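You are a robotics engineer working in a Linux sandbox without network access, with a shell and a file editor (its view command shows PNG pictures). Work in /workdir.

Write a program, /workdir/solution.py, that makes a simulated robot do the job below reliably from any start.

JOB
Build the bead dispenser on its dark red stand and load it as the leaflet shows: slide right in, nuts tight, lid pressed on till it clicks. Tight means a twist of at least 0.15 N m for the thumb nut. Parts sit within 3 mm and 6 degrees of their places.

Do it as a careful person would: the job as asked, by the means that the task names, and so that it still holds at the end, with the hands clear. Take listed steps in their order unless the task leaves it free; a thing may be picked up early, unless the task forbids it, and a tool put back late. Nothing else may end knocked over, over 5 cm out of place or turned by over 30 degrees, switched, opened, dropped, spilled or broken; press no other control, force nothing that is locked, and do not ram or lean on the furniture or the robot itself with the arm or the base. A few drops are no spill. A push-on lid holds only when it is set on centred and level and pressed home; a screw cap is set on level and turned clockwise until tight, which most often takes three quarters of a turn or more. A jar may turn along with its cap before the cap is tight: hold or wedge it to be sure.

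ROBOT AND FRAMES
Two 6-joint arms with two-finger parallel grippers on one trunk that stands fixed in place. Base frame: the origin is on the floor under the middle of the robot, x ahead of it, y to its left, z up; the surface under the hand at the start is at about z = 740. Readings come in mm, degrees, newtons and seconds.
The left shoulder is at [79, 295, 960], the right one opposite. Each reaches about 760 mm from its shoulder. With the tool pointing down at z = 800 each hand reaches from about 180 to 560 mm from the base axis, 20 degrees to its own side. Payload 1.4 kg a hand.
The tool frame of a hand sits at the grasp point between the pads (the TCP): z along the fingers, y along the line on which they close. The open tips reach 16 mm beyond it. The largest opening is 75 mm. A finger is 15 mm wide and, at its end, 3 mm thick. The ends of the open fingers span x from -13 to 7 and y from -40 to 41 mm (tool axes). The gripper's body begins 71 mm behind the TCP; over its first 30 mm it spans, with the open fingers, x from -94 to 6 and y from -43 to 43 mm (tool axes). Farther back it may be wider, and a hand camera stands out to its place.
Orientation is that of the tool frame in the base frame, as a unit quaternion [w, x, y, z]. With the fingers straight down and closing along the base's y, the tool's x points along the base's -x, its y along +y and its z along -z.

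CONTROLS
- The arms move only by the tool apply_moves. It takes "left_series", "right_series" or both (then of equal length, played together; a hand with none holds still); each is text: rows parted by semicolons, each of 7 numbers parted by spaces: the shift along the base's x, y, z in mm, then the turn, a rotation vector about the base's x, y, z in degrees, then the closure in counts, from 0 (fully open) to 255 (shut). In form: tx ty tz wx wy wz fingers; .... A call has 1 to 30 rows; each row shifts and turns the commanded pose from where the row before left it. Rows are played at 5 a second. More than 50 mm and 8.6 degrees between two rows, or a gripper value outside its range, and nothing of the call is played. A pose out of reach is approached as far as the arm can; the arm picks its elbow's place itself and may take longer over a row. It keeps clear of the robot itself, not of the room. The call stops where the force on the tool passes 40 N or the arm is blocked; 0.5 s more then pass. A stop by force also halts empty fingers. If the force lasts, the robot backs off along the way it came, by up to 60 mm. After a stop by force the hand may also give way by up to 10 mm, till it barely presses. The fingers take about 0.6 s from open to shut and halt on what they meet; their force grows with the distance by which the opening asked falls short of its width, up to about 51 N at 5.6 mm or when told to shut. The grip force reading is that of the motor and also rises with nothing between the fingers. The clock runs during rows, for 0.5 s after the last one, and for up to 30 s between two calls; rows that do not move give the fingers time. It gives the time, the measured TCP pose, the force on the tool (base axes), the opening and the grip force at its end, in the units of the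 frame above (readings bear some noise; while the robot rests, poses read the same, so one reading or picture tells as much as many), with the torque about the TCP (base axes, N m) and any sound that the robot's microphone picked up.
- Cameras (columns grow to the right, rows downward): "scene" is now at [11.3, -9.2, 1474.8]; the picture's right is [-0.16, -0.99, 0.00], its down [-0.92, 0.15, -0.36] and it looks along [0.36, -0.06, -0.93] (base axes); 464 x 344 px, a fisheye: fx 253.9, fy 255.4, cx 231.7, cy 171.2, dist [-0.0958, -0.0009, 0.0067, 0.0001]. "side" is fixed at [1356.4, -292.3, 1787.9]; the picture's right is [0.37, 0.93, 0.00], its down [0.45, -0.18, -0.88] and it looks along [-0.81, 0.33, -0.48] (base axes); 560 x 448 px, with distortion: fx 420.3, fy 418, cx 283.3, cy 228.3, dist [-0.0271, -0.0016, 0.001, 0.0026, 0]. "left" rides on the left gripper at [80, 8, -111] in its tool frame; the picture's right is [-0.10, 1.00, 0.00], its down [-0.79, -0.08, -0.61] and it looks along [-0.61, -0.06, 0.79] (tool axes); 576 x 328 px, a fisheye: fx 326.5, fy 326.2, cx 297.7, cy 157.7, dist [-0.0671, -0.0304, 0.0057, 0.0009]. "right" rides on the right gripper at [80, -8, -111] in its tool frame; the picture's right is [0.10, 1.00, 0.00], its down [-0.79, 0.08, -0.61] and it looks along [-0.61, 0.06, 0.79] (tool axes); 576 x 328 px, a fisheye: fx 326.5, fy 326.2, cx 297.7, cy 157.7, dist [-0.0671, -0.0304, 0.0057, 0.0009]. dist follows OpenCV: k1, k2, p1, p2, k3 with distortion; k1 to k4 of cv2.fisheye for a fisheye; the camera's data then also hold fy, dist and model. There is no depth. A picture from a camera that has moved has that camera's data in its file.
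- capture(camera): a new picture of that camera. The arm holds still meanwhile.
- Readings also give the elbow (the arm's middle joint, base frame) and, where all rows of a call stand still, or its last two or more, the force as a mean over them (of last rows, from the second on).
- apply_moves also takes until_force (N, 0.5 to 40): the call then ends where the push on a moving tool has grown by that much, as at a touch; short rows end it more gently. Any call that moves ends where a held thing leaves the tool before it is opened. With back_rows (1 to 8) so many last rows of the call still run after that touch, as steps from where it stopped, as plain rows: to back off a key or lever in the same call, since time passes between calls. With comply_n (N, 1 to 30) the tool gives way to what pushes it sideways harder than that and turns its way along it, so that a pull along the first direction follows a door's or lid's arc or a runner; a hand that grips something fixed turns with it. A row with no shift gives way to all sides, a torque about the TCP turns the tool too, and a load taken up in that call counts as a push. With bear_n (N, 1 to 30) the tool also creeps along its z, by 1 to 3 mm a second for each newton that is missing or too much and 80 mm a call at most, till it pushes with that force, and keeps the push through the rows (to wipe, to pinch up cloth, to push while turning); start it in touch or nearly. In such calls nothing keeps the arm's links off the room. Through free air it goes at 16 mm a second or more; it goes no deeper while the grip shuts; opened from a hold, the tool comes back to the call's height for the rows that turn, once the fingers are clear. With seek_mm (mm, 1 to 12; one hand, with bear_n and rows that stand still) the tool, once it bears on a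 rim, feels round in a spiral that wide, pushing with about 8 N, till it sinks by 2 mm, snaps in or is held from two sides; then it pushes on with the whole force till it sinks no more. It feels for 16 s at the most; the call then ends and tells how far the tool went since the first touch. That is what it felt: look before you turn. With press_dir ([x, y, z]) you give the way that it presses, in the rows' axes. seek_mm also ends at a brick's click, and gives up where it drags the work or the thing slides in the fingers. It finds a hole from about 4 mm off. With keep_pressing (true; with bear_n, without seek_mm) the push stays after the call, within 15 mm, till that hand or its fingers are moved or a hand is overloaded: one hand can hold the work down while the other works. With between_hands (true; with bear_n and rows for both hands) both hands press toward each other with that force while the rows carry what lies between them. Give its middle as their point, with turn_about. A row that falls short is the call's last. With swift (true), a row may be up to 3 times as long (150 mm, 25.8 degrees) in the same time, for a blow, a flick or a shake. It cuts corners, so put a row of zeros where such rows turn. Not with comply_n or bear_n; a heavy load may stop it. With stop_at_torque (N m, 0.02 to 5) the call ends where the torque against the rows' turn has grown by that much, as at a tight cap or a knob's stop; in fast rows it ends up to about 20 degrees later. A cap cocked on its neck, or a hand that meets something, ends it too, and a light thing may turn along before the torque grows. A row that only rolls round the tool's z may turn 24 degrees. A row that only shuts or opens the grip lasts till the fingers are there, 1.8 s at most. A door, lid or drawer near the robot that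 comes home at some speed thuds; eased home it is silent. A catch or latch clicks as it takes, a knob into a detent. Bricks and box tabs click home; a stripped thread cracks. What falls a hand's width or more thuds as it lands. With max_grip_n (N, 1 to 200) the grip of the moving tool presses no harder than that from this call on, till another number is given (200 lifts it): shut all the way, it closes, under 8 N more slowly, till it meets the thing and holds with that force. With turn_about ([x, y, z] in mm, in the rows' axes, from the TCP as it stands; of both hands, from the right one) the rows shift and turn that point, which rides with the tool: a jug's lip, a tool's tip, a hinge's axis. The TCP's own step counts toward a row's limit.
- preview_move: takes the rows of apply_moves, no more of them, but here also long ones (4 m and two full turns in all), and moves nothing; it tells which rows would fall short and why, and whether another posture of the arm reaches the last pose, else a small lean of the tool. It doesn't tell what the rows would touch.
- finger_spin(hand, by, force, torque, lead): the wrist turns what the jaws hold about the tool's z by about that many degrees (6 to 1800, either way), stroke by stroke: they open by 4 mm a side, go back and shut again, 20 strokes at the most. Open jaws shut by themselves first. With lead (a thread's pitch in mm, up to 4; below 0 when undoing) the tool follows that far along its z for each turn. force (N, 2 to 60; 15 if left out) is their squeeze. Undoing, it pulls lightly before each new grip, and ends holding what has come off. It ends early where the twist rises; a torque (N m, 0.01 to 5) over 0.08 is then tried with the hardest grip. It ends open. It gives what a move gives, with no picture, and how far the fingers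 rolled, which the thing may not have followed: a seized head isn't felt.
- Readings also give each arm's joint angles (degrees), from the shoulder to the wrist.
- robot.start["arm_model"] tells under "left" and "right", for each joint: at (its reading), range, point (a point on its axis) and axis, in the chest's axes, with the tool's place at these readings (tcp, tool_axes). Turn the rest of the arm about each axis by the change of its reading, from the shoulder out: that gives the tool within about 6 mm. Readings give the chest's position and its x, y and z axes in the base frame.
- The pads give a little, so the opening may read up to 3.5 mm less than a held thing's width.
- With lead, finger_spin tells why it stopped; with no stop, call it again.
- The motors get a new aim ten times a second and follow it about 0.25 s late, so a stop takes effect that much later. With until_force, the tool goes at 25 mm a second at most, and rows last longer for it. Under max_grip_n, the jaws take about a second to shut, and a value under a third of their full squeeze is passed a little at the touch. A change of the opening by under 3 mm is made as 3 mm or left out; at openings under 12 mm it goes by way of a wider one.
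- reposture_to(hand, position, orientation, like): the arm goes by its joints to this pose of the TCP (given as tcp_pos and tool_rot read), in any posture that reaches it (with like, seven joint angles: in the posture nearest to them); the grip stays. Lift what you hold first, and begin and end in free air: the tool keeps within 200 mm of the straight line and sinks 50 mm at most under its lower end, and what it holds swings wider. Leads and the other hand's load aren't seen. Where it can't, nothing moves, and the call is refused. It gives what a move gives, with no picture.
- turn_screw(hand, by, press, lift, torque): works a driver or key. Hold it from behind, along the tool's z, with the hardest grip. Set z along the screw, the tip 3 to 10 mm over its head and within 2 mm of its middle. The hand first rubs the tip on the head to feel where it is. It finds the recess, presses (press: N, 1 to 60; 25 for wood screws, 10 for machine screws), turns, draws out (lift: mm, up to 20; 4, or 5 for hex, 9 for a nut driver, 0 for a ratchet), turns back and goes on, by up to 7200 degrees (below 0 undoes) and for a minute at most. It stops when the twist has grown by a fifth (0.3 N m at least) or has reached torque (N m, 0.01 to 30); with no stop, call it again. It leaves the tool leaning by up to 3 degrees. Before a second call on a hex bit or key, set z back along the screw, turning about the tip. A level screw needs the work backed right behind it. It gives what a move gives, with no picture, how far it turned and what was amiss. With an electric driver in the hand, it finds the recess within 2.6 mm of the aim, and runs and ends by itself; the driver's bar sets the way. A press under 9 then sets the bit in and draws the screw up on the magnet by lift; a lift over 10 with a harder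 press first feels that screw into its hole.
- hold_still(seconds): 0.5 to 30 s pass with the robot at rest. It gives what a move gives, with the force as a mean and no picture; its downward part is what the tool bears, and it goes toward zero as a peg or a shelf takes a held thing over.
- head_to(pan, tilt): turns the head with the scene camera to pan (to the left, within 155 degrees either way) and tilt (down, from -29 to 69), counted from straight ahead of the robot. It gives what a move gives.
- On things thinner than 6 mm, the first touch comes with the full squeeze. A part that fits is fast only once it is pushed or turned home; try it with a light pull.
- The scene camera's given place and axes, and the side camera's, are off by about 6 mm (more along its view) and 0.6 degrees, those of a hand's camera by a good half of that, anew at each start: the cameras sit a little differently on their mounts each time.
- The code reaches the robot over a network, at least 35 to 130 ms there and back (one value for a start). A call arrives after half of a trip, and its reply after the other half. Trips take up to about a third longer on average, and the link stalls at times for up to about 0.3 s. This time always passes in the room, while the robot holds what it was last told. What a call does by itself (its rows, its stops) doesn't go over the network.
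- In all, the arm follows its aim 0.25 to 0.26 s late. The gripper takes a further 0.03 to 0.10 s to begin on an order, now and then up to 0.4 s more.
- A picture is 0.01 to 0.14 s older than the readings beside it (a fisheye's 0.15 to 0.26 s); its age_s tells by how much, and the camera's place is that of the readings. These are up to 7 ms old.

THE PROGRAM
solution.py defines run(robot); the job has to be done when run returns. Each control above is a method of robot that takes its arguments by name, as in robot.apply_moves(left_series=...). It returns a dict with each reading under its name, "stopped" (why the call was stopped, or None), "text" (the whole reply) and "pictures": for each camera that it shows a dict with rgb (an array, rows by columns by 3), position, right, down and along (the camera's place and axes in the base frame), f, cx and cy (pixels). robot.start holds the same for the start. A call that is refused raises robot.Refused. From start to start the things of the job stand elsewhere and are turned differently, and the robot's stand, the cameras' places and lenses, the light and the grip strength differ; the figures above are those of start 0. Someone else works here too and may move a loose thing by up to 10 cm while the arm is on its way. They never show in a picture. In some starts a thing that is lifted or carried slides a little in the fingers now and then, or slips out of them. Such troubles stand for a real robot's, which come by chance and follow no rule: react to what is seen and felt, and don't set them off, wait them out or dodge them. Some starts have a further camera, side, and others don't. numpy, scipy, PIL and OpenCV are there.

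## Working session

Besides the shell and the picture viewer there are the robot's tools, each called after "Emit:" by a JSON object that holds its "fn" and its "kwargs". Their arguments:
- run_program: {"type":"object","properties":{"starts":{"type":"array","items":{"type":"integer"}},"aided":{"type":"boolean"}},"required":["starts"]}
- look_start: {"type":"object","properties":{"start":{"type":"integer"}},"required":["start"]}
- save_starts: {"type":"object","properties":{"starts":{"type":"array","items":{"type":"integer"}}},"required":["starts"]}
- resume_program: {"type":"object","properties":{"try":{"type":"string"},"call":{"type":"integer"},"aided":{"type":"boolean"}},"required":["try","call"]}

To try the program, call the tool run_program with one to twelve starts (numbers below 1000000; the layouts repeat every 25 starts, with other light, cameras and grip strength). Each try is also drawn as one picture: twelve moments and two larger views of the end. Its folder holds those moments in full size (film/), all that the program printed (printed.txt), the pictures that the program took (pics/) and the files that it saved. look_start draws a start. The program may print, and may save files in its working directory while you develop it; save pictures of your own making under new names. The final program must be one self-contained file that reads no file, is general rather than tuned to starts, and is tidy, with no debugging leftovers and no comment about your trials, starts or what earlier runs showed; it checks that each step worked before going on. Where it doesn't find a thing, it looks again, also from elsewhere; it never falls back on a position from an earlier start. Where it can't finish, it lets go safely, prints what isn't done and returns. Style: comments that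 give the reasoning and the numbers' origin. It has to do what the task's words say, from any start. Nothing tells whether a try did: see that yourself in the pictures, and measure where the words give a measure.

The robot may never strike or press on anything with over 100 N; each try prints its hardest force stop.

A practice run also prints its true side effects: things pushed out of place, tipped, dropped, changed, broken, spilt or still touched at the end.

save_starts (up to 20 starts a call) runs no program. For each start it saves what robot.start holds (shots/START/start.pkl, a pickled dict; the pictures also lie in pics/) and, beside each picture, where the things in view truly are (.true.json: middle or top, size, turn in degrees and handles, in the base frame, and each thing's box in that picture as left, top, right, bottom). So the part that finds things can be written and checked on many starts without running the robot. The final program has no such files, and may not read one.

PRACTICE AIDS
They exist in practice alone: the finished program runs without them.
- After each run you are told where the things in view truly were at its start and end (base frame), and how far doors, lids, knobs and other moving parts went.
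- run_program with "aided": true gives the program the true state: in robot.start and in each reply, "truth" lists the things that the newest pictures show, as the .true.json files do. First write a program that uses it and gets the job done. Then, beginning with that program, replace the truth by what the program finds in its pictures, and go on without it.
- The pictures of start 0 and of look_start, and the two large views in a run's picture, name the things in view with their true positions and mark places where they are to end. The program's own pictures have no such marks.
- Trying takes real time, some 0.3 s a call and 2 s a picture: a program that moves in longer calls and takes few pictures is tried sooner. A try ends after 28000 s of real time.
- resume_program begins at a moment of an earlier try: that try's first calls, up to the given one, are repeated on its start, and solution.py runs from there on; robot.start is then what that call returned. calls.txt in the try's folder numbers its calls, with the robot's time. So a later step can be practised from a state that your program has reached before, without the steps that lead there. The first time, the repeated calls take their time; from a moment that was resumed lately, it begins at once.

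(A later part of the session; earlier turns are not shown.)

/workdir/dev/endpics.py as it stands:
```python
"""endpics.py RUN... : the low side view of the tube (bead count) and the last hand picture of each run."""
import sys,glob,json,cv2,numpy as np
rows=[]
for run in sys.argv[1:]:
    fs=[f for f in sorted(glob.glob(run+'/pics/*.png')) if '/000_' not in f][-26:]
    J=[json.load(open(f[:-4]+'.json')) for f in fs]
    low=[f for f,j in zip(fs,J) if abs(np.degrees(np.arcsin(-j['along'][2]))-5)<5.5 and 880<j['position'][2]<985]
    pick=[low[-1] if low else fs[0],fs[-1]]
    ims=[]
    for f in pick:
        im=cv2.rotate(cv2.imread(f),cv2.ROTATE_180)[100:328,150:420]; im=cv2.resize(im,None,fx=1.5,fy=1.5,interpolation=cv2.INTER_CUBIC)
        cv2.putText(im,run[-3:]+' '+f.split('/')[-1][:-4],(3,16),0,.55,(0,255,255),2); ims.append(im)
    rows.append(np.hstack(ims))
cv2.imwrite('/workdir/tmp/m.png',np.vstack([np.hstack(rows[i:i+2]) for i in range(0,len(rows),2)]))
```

View /workdir/tmp/m.png

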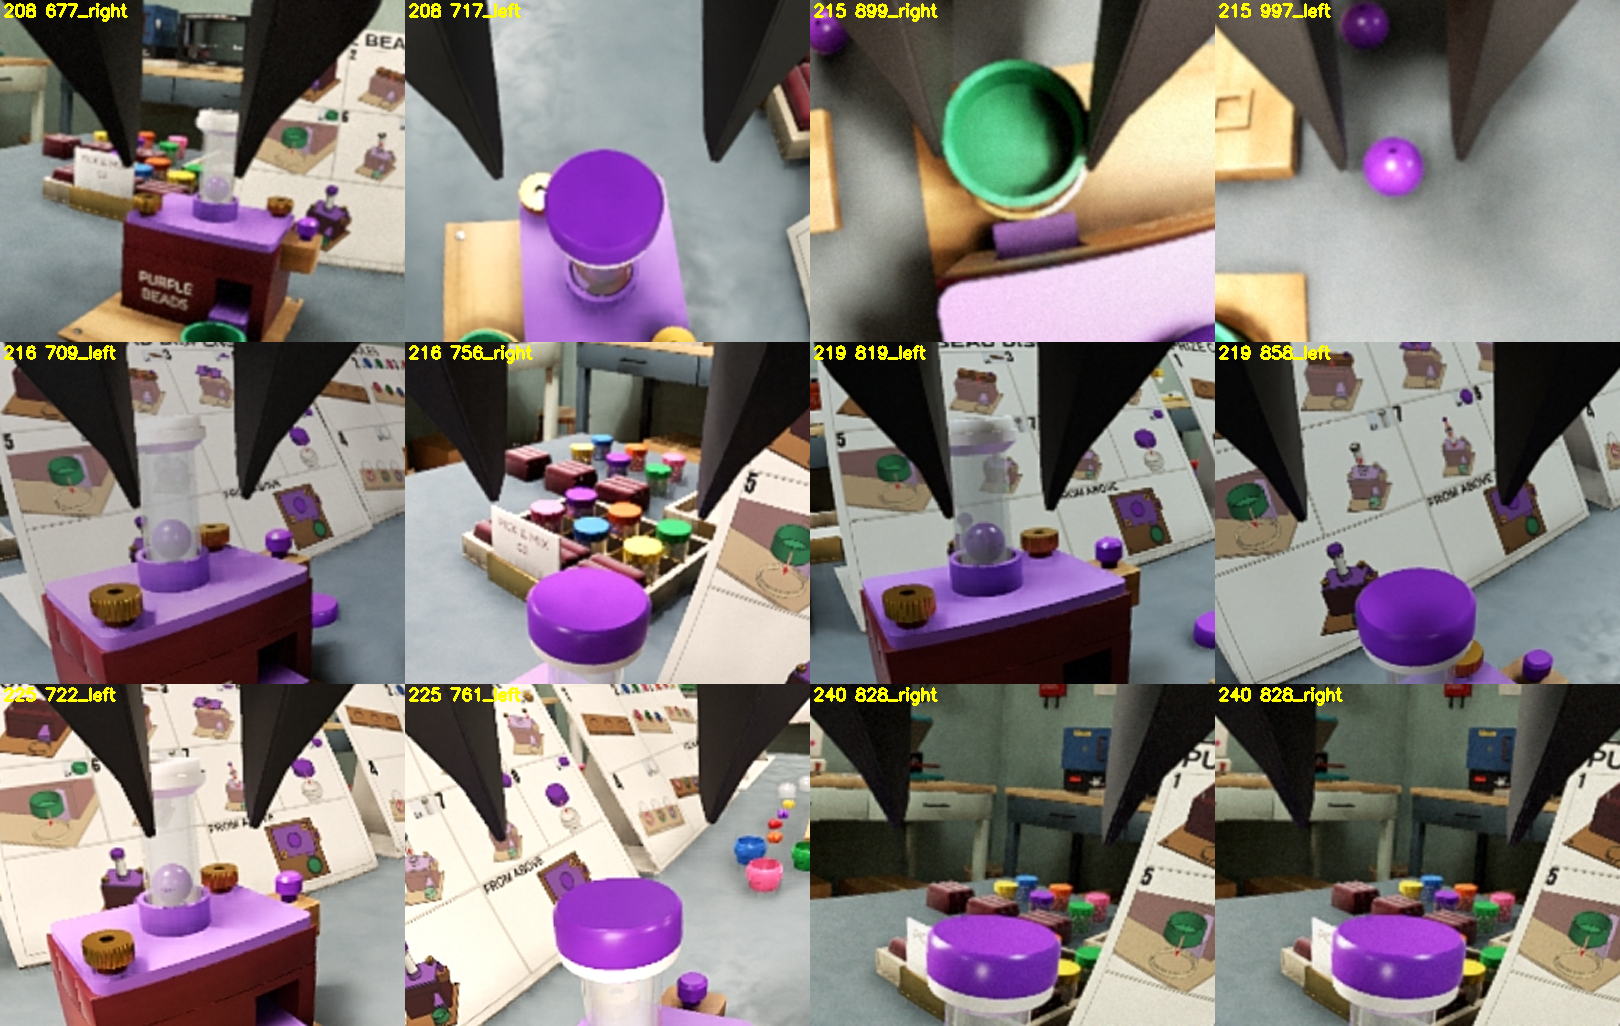

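Emit:
{"fn": "run_program", "kwargs": {"starts": [227,228,230,233,235,238]}}

```text
start 227: the program ran to its end; ended at 1263 s after 793 calls; force stops 0; side effects: none; picture: runs/056_start227/film.png
truly, at the start (base frame, mm): dispenser slide middle [445.0, 218.0, 759.0], turned 172.0 degrees; dispenser cover middle [643.0, 270.0, 750.0], turned -59.0 degrees; dispenser tube middle [526.0, -206.0, 781.0], turned 151.0 degrees; catch cup middle [576.0, -349.0, 749.0], turned 116.0 degrees; gumball bead middle [418.0, -58.0, 762.0], turned -36.0 degrees; gumball bead middle [382.0, -129.0, 750.0], turned 36.0 degrees; gumball bead middle [472.0, -279.0, 750.0], turned 12.0 degrees; thumb nut middle [493.0, 161.0, 747.0], turned 75.0 degrees; thumb nut middle [682.0, 97.0, 747.0], turned -153.0 degrees; dispenser lid middle [636.0, -162.0, 746.0], turned 64.0 degrees; capsule cup middle [585.0, -498.0, 754.0], turned -90.0 degrees
truly, at the end (base frame, mm): dispenser slide middle [605.0, -38.0, 819.0], turned -90.0 degrees; dispenser cover middle [605.0, -20.0, 832.0], turned -89.0 degrees; dispenser tube middle [605.0, -20.0, 868.0], turned 151.0 degrees; catch cup middle [530.0, -54.0, 753.0], turned 81.0 degrees; gumball bead middle [604.0, -19.0, 849.0], turned -49.0 degrees; gumball bead middle [606.0, -20.0, 830.0], turned 96.0 degrees; gumball bead middle [603.0, -20.0, 810.0], turned 101.0 degrees; thumb nut middle [633.0, -65.0, 834.0], turned -1.0 degrees; thumb nut middle [577.0, 25.0, 834.0], turned 163.0 degrees; dispenser lid middle [605.0, -20.0, 910.0], turned 67.0 degrees
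Done: the dispenser is built and loaded.

start 228: the program ran to its end; ended at 1290 s after 840 calls; force stops 0; side effects: none; picture: runs/056_start228/film.png
truly, at the start (base frame, mm): dispenser slide middle [402.0, 277.0, 759.0], turned 88.0 degrees; dispenser cover middle [628.0, 183.0, 750.0], turned 76.0 degrees; dispenser tube middle [552.0, -107.0, 781.0], turned 164.0 degrees; catch cup middle [306.0, -82.0, 749.0], turned -45.0 degrees; gumball bead middle [492.0, -2.0, 754.0], turned -109.0 degrees; gumball bead middle [452.0, -138.0, 762.0], turned -141.0 degrees; gumball bead middle [405.0, -196.0, 750.0], turned 139.0 degrees; thumb nut middle [413.0, 54.0, 747.0], turned -170.0 degrees; thumb nut middle [518.0, 218.0, 747.0], turned -85.0 degrees; dispenser lid middle [491.0, -271.0, 746.0], turned 12.0 degrees; capsule cup middle [535.0, -448.0, 754.0], turned -90.0 degrees; capsule cup middle [580.0, -375.0, 754.0], turned -90.0 degrees; puffy flower charm middle [595.0, -534.0, 746.0], turned -60.0 degrees; capsule cup middle [615.0, -450.0, 754.0], turned -90.0 degrees; bead rest middle [470.0, -152.0, 747.0], turned -92.0 degrees; puffy heart charm middle [605.0, -600.0, 746.0], turned -85.0 degrees
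truly, at the end (base frame, mm): dispenser slide middle [555.0, 13.0, 819.0], turned -90.0 degrees; dispenser cover middle [555.0, 29.0, 832.0], turned 91.0 degrees; dispenser tube middle [556.0, 29.0, 868.0], turned 160.0 degrees; catch cup middle [480.0, -5.0, 753.0], turned -10.0 degrees; gumball bead middle [555.0, 30.0, 849.0], turned 15.0 degrees; thumb nut middle [583.0, -15.0, 834.0], turned -141.0 degrees; thumb nut middle [527.0, 75.0, 834.0], turned -119.0 degrees; dispenser lid middle [556.0, 29.0, 910.0], turned 12.0 degrees; capsule cup middle [535.0, -448.0, 754.0], turned -90.0 degrees
Done: the dispenser is built and loaded.

start 230: the program ran to its end; ended at 1296 s after 832 calls; force stops 0; side effects: none; picture: runs/056_start230/film.png
truly, at the start (base frame, mm): dispenser slide middle [372.0, 205.0, 759.0], turned 133.0 degrees; dispenser cover middle [564.0, 185.0, 750.0], turned -129.0 degrees; dispenser tube middle [599.0, 32.0, 781.0], turned -90.0 degrees; catch cup middle [338.0, -22.0, 749.0], turned 53.0 degrees; gumball bead middle [442.0, 9.0, 754.0], turned -131.0 degrees; gumball bead middle [364.0, -208.0, 750.0], turned 92.0 degrees; gumball bead middle [396.0, -301.0, 750.0], turned 30.0 degrees; thumb nut middle [460.0, 131.0, 747.0], turned -64.0 degrees; thumb nut middle [608.0, 83.0, 747.0], turned -155.0 degrees; dispenser lid middle [536.0, -218.0, 746.0], turned 169.0 degrees; bead rest middle [438.0, -249.0, 747.0], turned -91.0 degrees; capsule cup middle [530.0, -425.0, 754.0], turned -90.0 degrees
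truly, at the end (base frame, mm): dispenser slide middle [505.0, -38.0, 819.0], turned -90.0 degrees; dispenser cover middle [506.0, -20.0, 832.0], turned -90.0 degrees; dispenser tube middle [506.0, -20.0, 868.0], turned -100.0 degrees; catch cup middle [429.0, -54.0, 753.0], turned -162.0 degrees; gumball bead middle [506.0, -19.0, 849.0], turned 110.0 degrees; gumball bead middle [505.0, -18.0, 810.0], turned -85.0 degrees; gumball bead middle [506.0, -22.0, 830.0], turned -119.0 degrees; thumb nut middle [533.0, -65.0, 834.0], turned -113.0 degrees; thumb nut middle [477.0, 25.0, 834.0], turned 176.0 degrees; dispenser lid middle [506.0, -20.0, 910.0], turned 169.0 degrees; capsule cup middle [485.0, -498.0, 754.0], turned -90.0 degrees; capsule cup middle [530.0, -425.0, 754.0], turned -90.0 degrees; puffy flower charm middle [544.0, -585.0, 746.0], turned -60.0 degrees
Looking again for the cup: it isn't where it was
Done: the dispenser is built and loaded.

start 233: the program ran to its end; ended at 1149 s after 795 calls; force stops 0; side effects: none; picture: runs/056_start233/film.png
truly, at the start (base frame, mm): dispenser slide middle [129.0, 524.0, 759.0], turned 173.0 degrees; dispenser cover middle [177.0, 650.0, 750.0], turned 146.0 degrees; dispenser tube middle [573.0, 166.0, 781.0], turned 178.0 degrees; catch cup middle [689.0, 303.0, 749.0], turned -8.0 degrees; gumball bead middle [333.0, 437.0, 754.0], turned -18.0 degrees; gumball bead middle [410.0, 225.0, 750.0], turned 8.0 degrees; gumball bead middle [524.0, 242.0, 764.0], turned -45.0 degrees; thumb nut middle [210.0, 339.0, 747.0], turned 149.0 degrees; thumb nut middle [295.0, 528.0, 747.0], turned -50.0 degrees; dispenser lid middle [596.0, 316.0, 746.0], turned 99.0 degrees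; bead rest middle [489.0, 277.0, 747.0], turned -45.0 degrees
truly, at the end (base frame, mm): dispenser slide middle [419.0, 437.0, 819.0], turned -45.0 degrees; dispenser cover middle [407.0, 450.0, 832.0], turned 135.0 degrees; dispenser tube middle [407.0, 450.0, 868.0], turned 178.0 degrees; catch cup middle [376.0, 371.0, 753.0], turned 19.0 degrees; gumball bead middle [406.0, 450.0, 849.0], turned 70.0 degrees; thumb nut middle [355.0, 461.0, 834.0], turned -65.0 degrees; thumb nut middle [458.0, 437.0, 834.0], turned -86.0 degrees; dispenser lid middle [407.0, 450.0, 910.0], turned -95.0 degrees; finished sample tray middle [434.0, 774.0, 782.0], turned 135.0 degrees
Done: the dispenser is built and loaded.

start 235: the program ran to its end; ended at 1226 s after 710 calls; force stops 0; side effects: none; picture: runs/056_start235/film.png
truly, at the start (base frame, mm): dispenser slide middle [403.0, 335.0, 759.0], turned -70.0 degrees; dispenser cover middle [541.0, 358.0, 750.0], turned 144.0 degrees; dispenser tube middle [467.0, -332.0, 781.0], turned -23.0 degrees; catch cup middle [649.0, -118.0, 749.0], turned 152.0 degrees; gumball bead middle [502.0, -32.0, 754.0], turned -79.0 degrees; gumball bead middle [536.0, -67.0, 750.0], turned 84.0 degrees; gumball bead middle [519.0, -221.0, 750.0], turned -85.0 degrees; thumb nut middle [501.0, 169.0, 747.0], turned 91.0 degrees; thumb nut middle [550.0, 250.0, 747.0], turned -96.0 degrees; dispenser lid middle [604.0, -236.0, 746.0], turned -167.0 degrees; capsule cup middle [535.0, -448.0, 754.0], turned -90.0 degrees; bead rest middle [475.0, -155.0, 747.0], turned -90.0 degrees; capsule cup middle [580.0, -375.0, 754.0], turned -90.0 degrees; puffy flower charm middle [595.0, -534.0, 746.0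], turned -60.0 degrees; capsule cup middle [615.0, -450.0, 754.0], turned -90.0 degrees
truly, at the end (base frame, mm): dispenser slide middle [555.0, 13.0, 819.0], turned -90.0 degrees; dispenser cover middle [554.0, 31.0, 832.0], turned 90.0 degrees; dispenser tube middle [554.0, 31.0, 868.0], turned -23.0 degrees; catch cup middle [480.0, -3.0, 753.0], turned 123.0 degrees; gumball bead middle [554.0, 32.0, 810.0], turned -19.0 degrees; gumball bead middle [554.0, 32.0, 850.0], turned 81.0 degrees; gumball bead middle [555.0, 30.0, 830.0], turned -55.0 degrees; thumb nut middle [583.0, -15.0, 834.0], turned -13.0 degrees; thumb nut middle [527.0, 75.0, 834.0], turned 158.0 degrees; dispenser lid middle [554.0, 31.0, 910.0], turned -169.0 degrees; capsule cup middle [535.0, -448.0, 754.0], turned -90.0 degrees
Looking again for the lid: it isn't where it was
Done: the dispenser is built and loaded.

start 238: the program ran to its end; ended at 1121 s after 690 calls; force stops 0; side effects: none; picture: runs/056_start238/film.png
truly, at the start (base frame, mm): dispenser slide middle [402.0, 359.0, 759.0], turned -77.0 degrees; dispenser cover middle [569.0, 504.0, 750.0], turned 29.0 degrees; dispenser tube middle [383.0, 159.0, 781.0], turned -72.0 degrees; catch cup middle [503.0, -97.0, 749.0], turned -84.0 degrees; gumball bead middle [447.0, 97.0, 750.0], turned 162.0 degrees; gumball bead middle [368.0, -18.0, 750.0], turned 58.0 degrees; gumball bead middle [425.0, -55.0, 764.0], turned -90.0 degrees; thumb nut middle [482.0, 372.0, 747.0], turned -51.0 degrees; thumb nut middle [611.0, 292.0, 747.0], turned -74.0 degrees; dispenser lid middle [608.0, 71.0, 746.0], turned -100.0 degrees; capsule cup middle [485.0, -298.0, 754.0], turned -90.0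 degrees; capsule cup middle [530.0, -225.0, 754.0], turned -90.0 degrees; capsule cup middle [565.0, -300.0, 754.0], turned -90.0 degrees; puffy flower charm middle [545.0, -384.0, 746.0], turned -60.0 degrees; puffy heart charm middle [555.0, -450.0, 746.0], turned -85.0 degrees; puffy butterfly charm middle [551.0, -510.0, 746.0], turned -78.0 degrees
truly, at the end (base frame, mm): dispenser slide middle [505.0, 163.0, 819.0], turned -90.0 degrees; dispenser cover middle [505.0, 179.0, 832.0], turned -89.0 degrees; dispenser tube middle [506.0, 179.0, 868.0], turned -67.0 degrees; catch cup middle [430.0, 146.0, 753.0], turned -68.0 degrees; gumball bead middle [505.0, 178.0, 829.0], turned 2.0 degrees; gumball bead middle [505.0, 182.0, 810.0], turned 22.0 degrees; gumball bead middle [506.0, 180.0, 849.0], turned 21.0 degrees; thumb nut middle [533.0, 135.0, 834.0], turned 37.0 degrees; thumb nut middle [477.0, 225.0, 834.0], turned 7.0 degrees; dispenser lid middle [506.0, 179.0, 910.0], turned -175.0 degrees; puffy butterfly charm middle [551.0, -510.0, 746.0], turned -78.0 degrees
Done: the dispenser is built and loaded.
```

```bash
cd /workdir; python3 dev/endpics.py runs/056_*; cmp solution.py runs/056_start238/solution.py && echo "tested file is the final file"; grep -nE "DEV|truth|open\(|pickle|import os|start [0-9]|\btrial" solution.py; grep -nE "^(import|from) " solution.py; for d in runs/055_* runs/056_*; do echo "$d: $(tr '\n' '|' < $d/printed.txt)"; done
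```

```text
tested file is the final file
16:import collections
17:import functools
18:import itertools
19:import time
21:import cv2
22:import numpy as np
23:from scipy.optimize import least_squares
24:from scipy.spatial import ConvexHull
25:from scipy.spatial.transform import Rotation
runs/055_start208: Done: the dispenser is built and loaded.|
runs/055_start215: Looking again for the slide: it didn't go in, and needs a new grip|Looking again for the slide: it isn't where it was|Looking again for the slide: it slipped out of the fingers|Done: the dispenser is built and loaded.|
runs/055_start216: Done: the dispenser is built and loaded.|
runs/055_start219: Looking again for the cup: it rode up in the fingers, and needs a new grip|Looking again for the cup: it isn't where it was|Done: the dispenser is built and loaded.|
runs/055_start225: Looking again for the cup: no hand can take it from where it seems to be|Done: the dispenser is built and loaded.|
runs/055_start240: Done: the dispenser is built and loaded.|
runs/056_start227: Done: the dispenser is built and loaded.|
runs/056_start228: Done: the dispenser is built and loaded.|
runs/056_start230: Looking again for the cup: it isn't where it was|Done: the dispenser is built and loaded.|
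runs/056_start233: Done: the dispenser is built and loaded.|
runs/056_start235: Looking again for the lid: it isn't where it was|Done: the dispenser is built and loaded.|
runs/056_start238: Done: the dispenser is built and loaded.|
```

View /workdir/tmp/m.png

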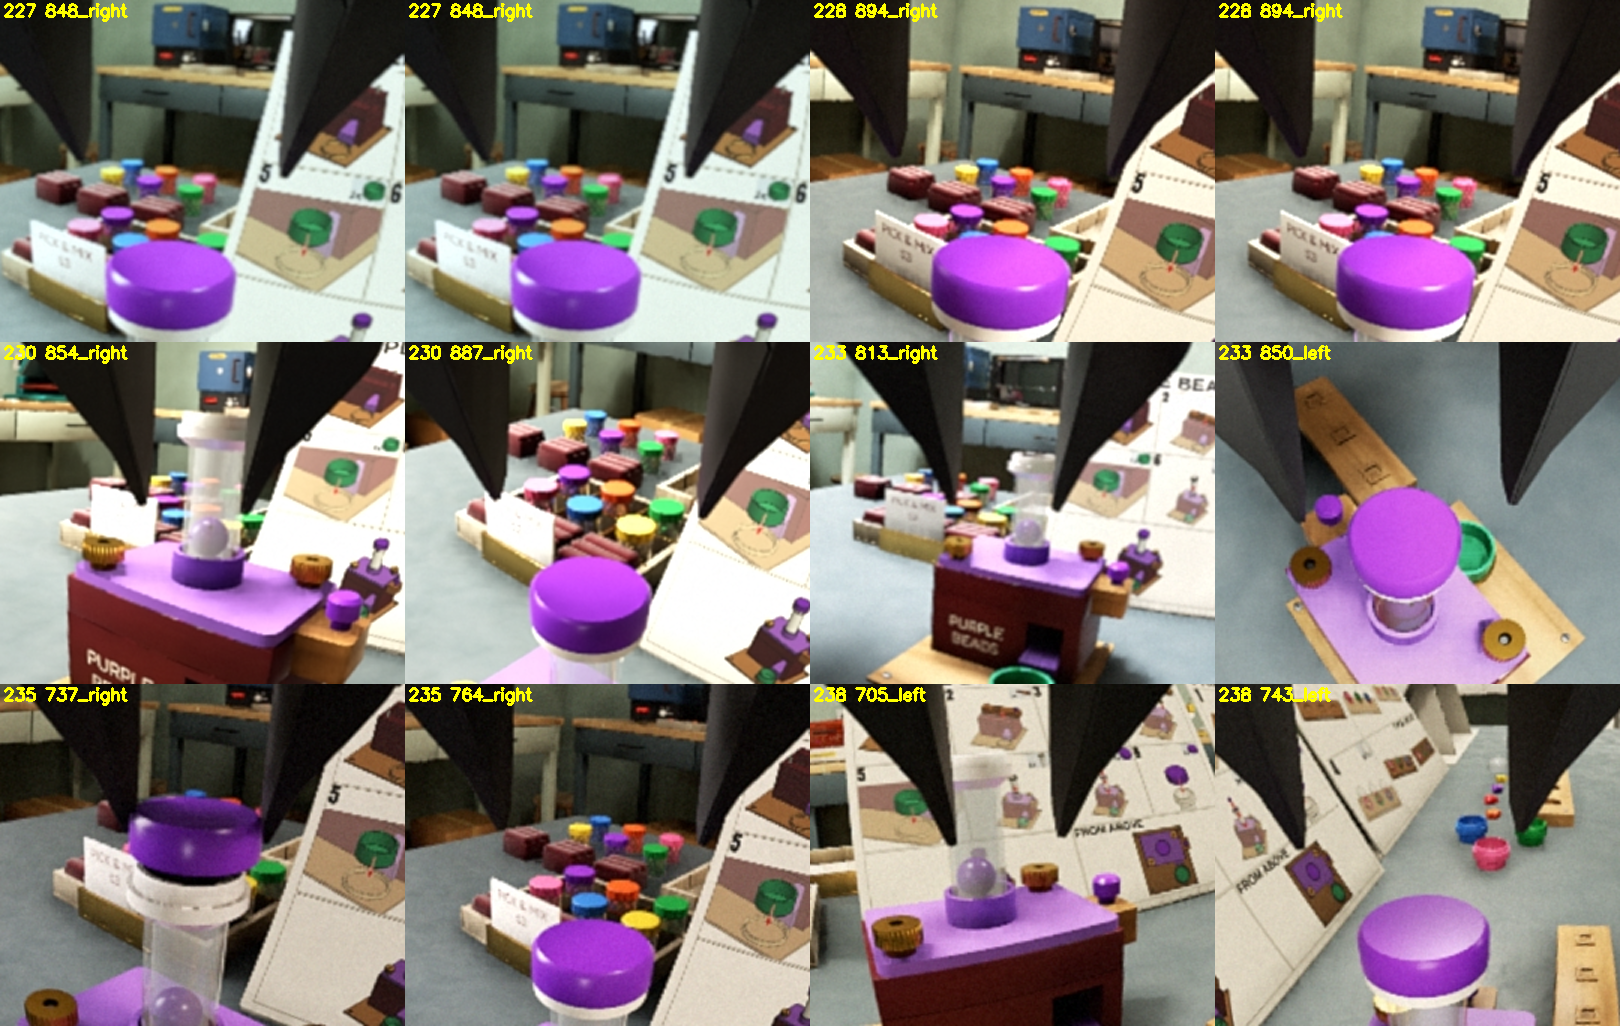

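View /workdir/runs/055_start215/film.png

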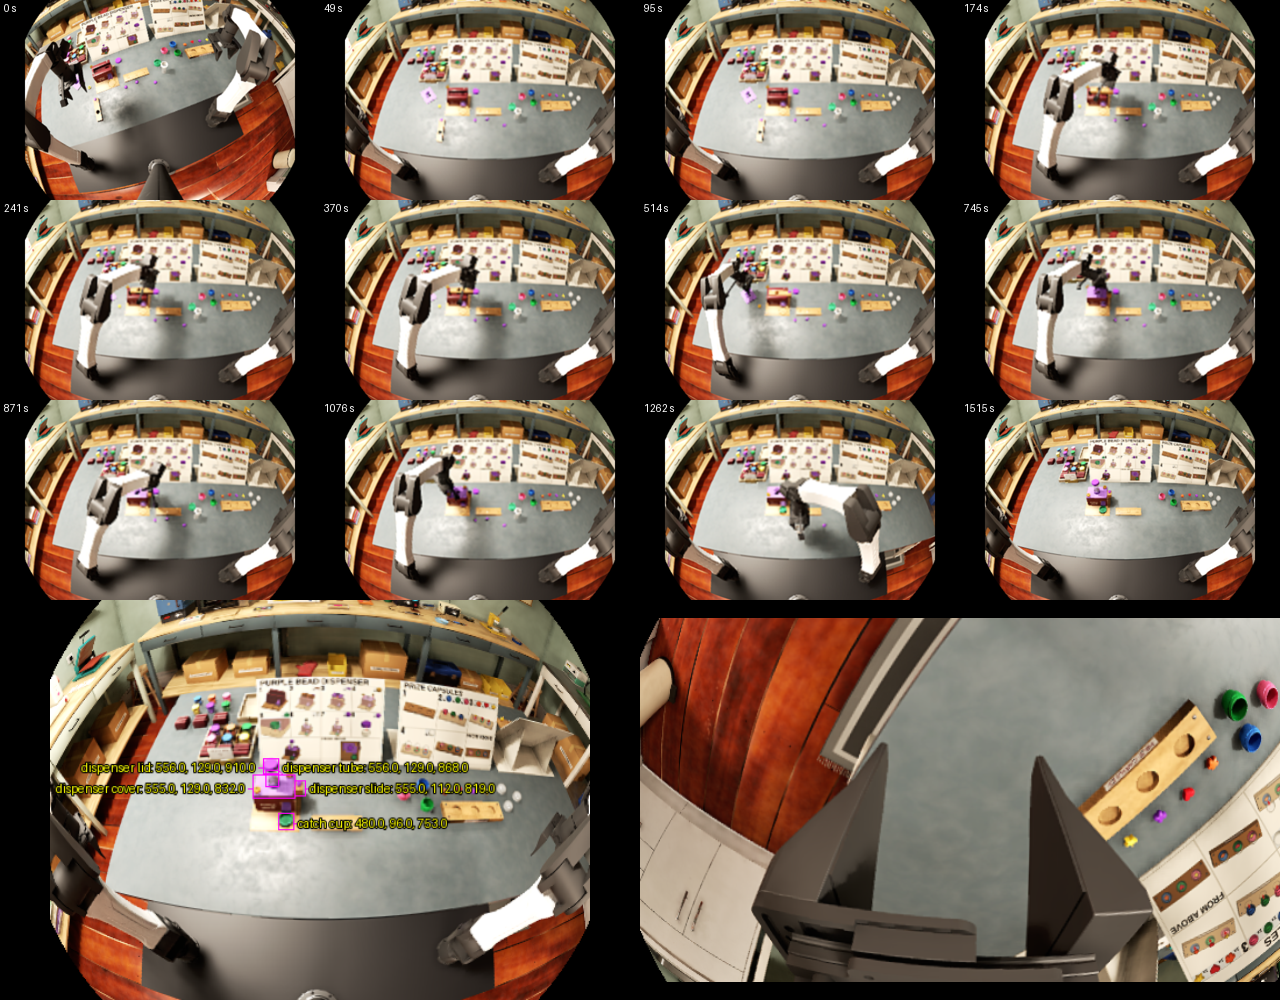

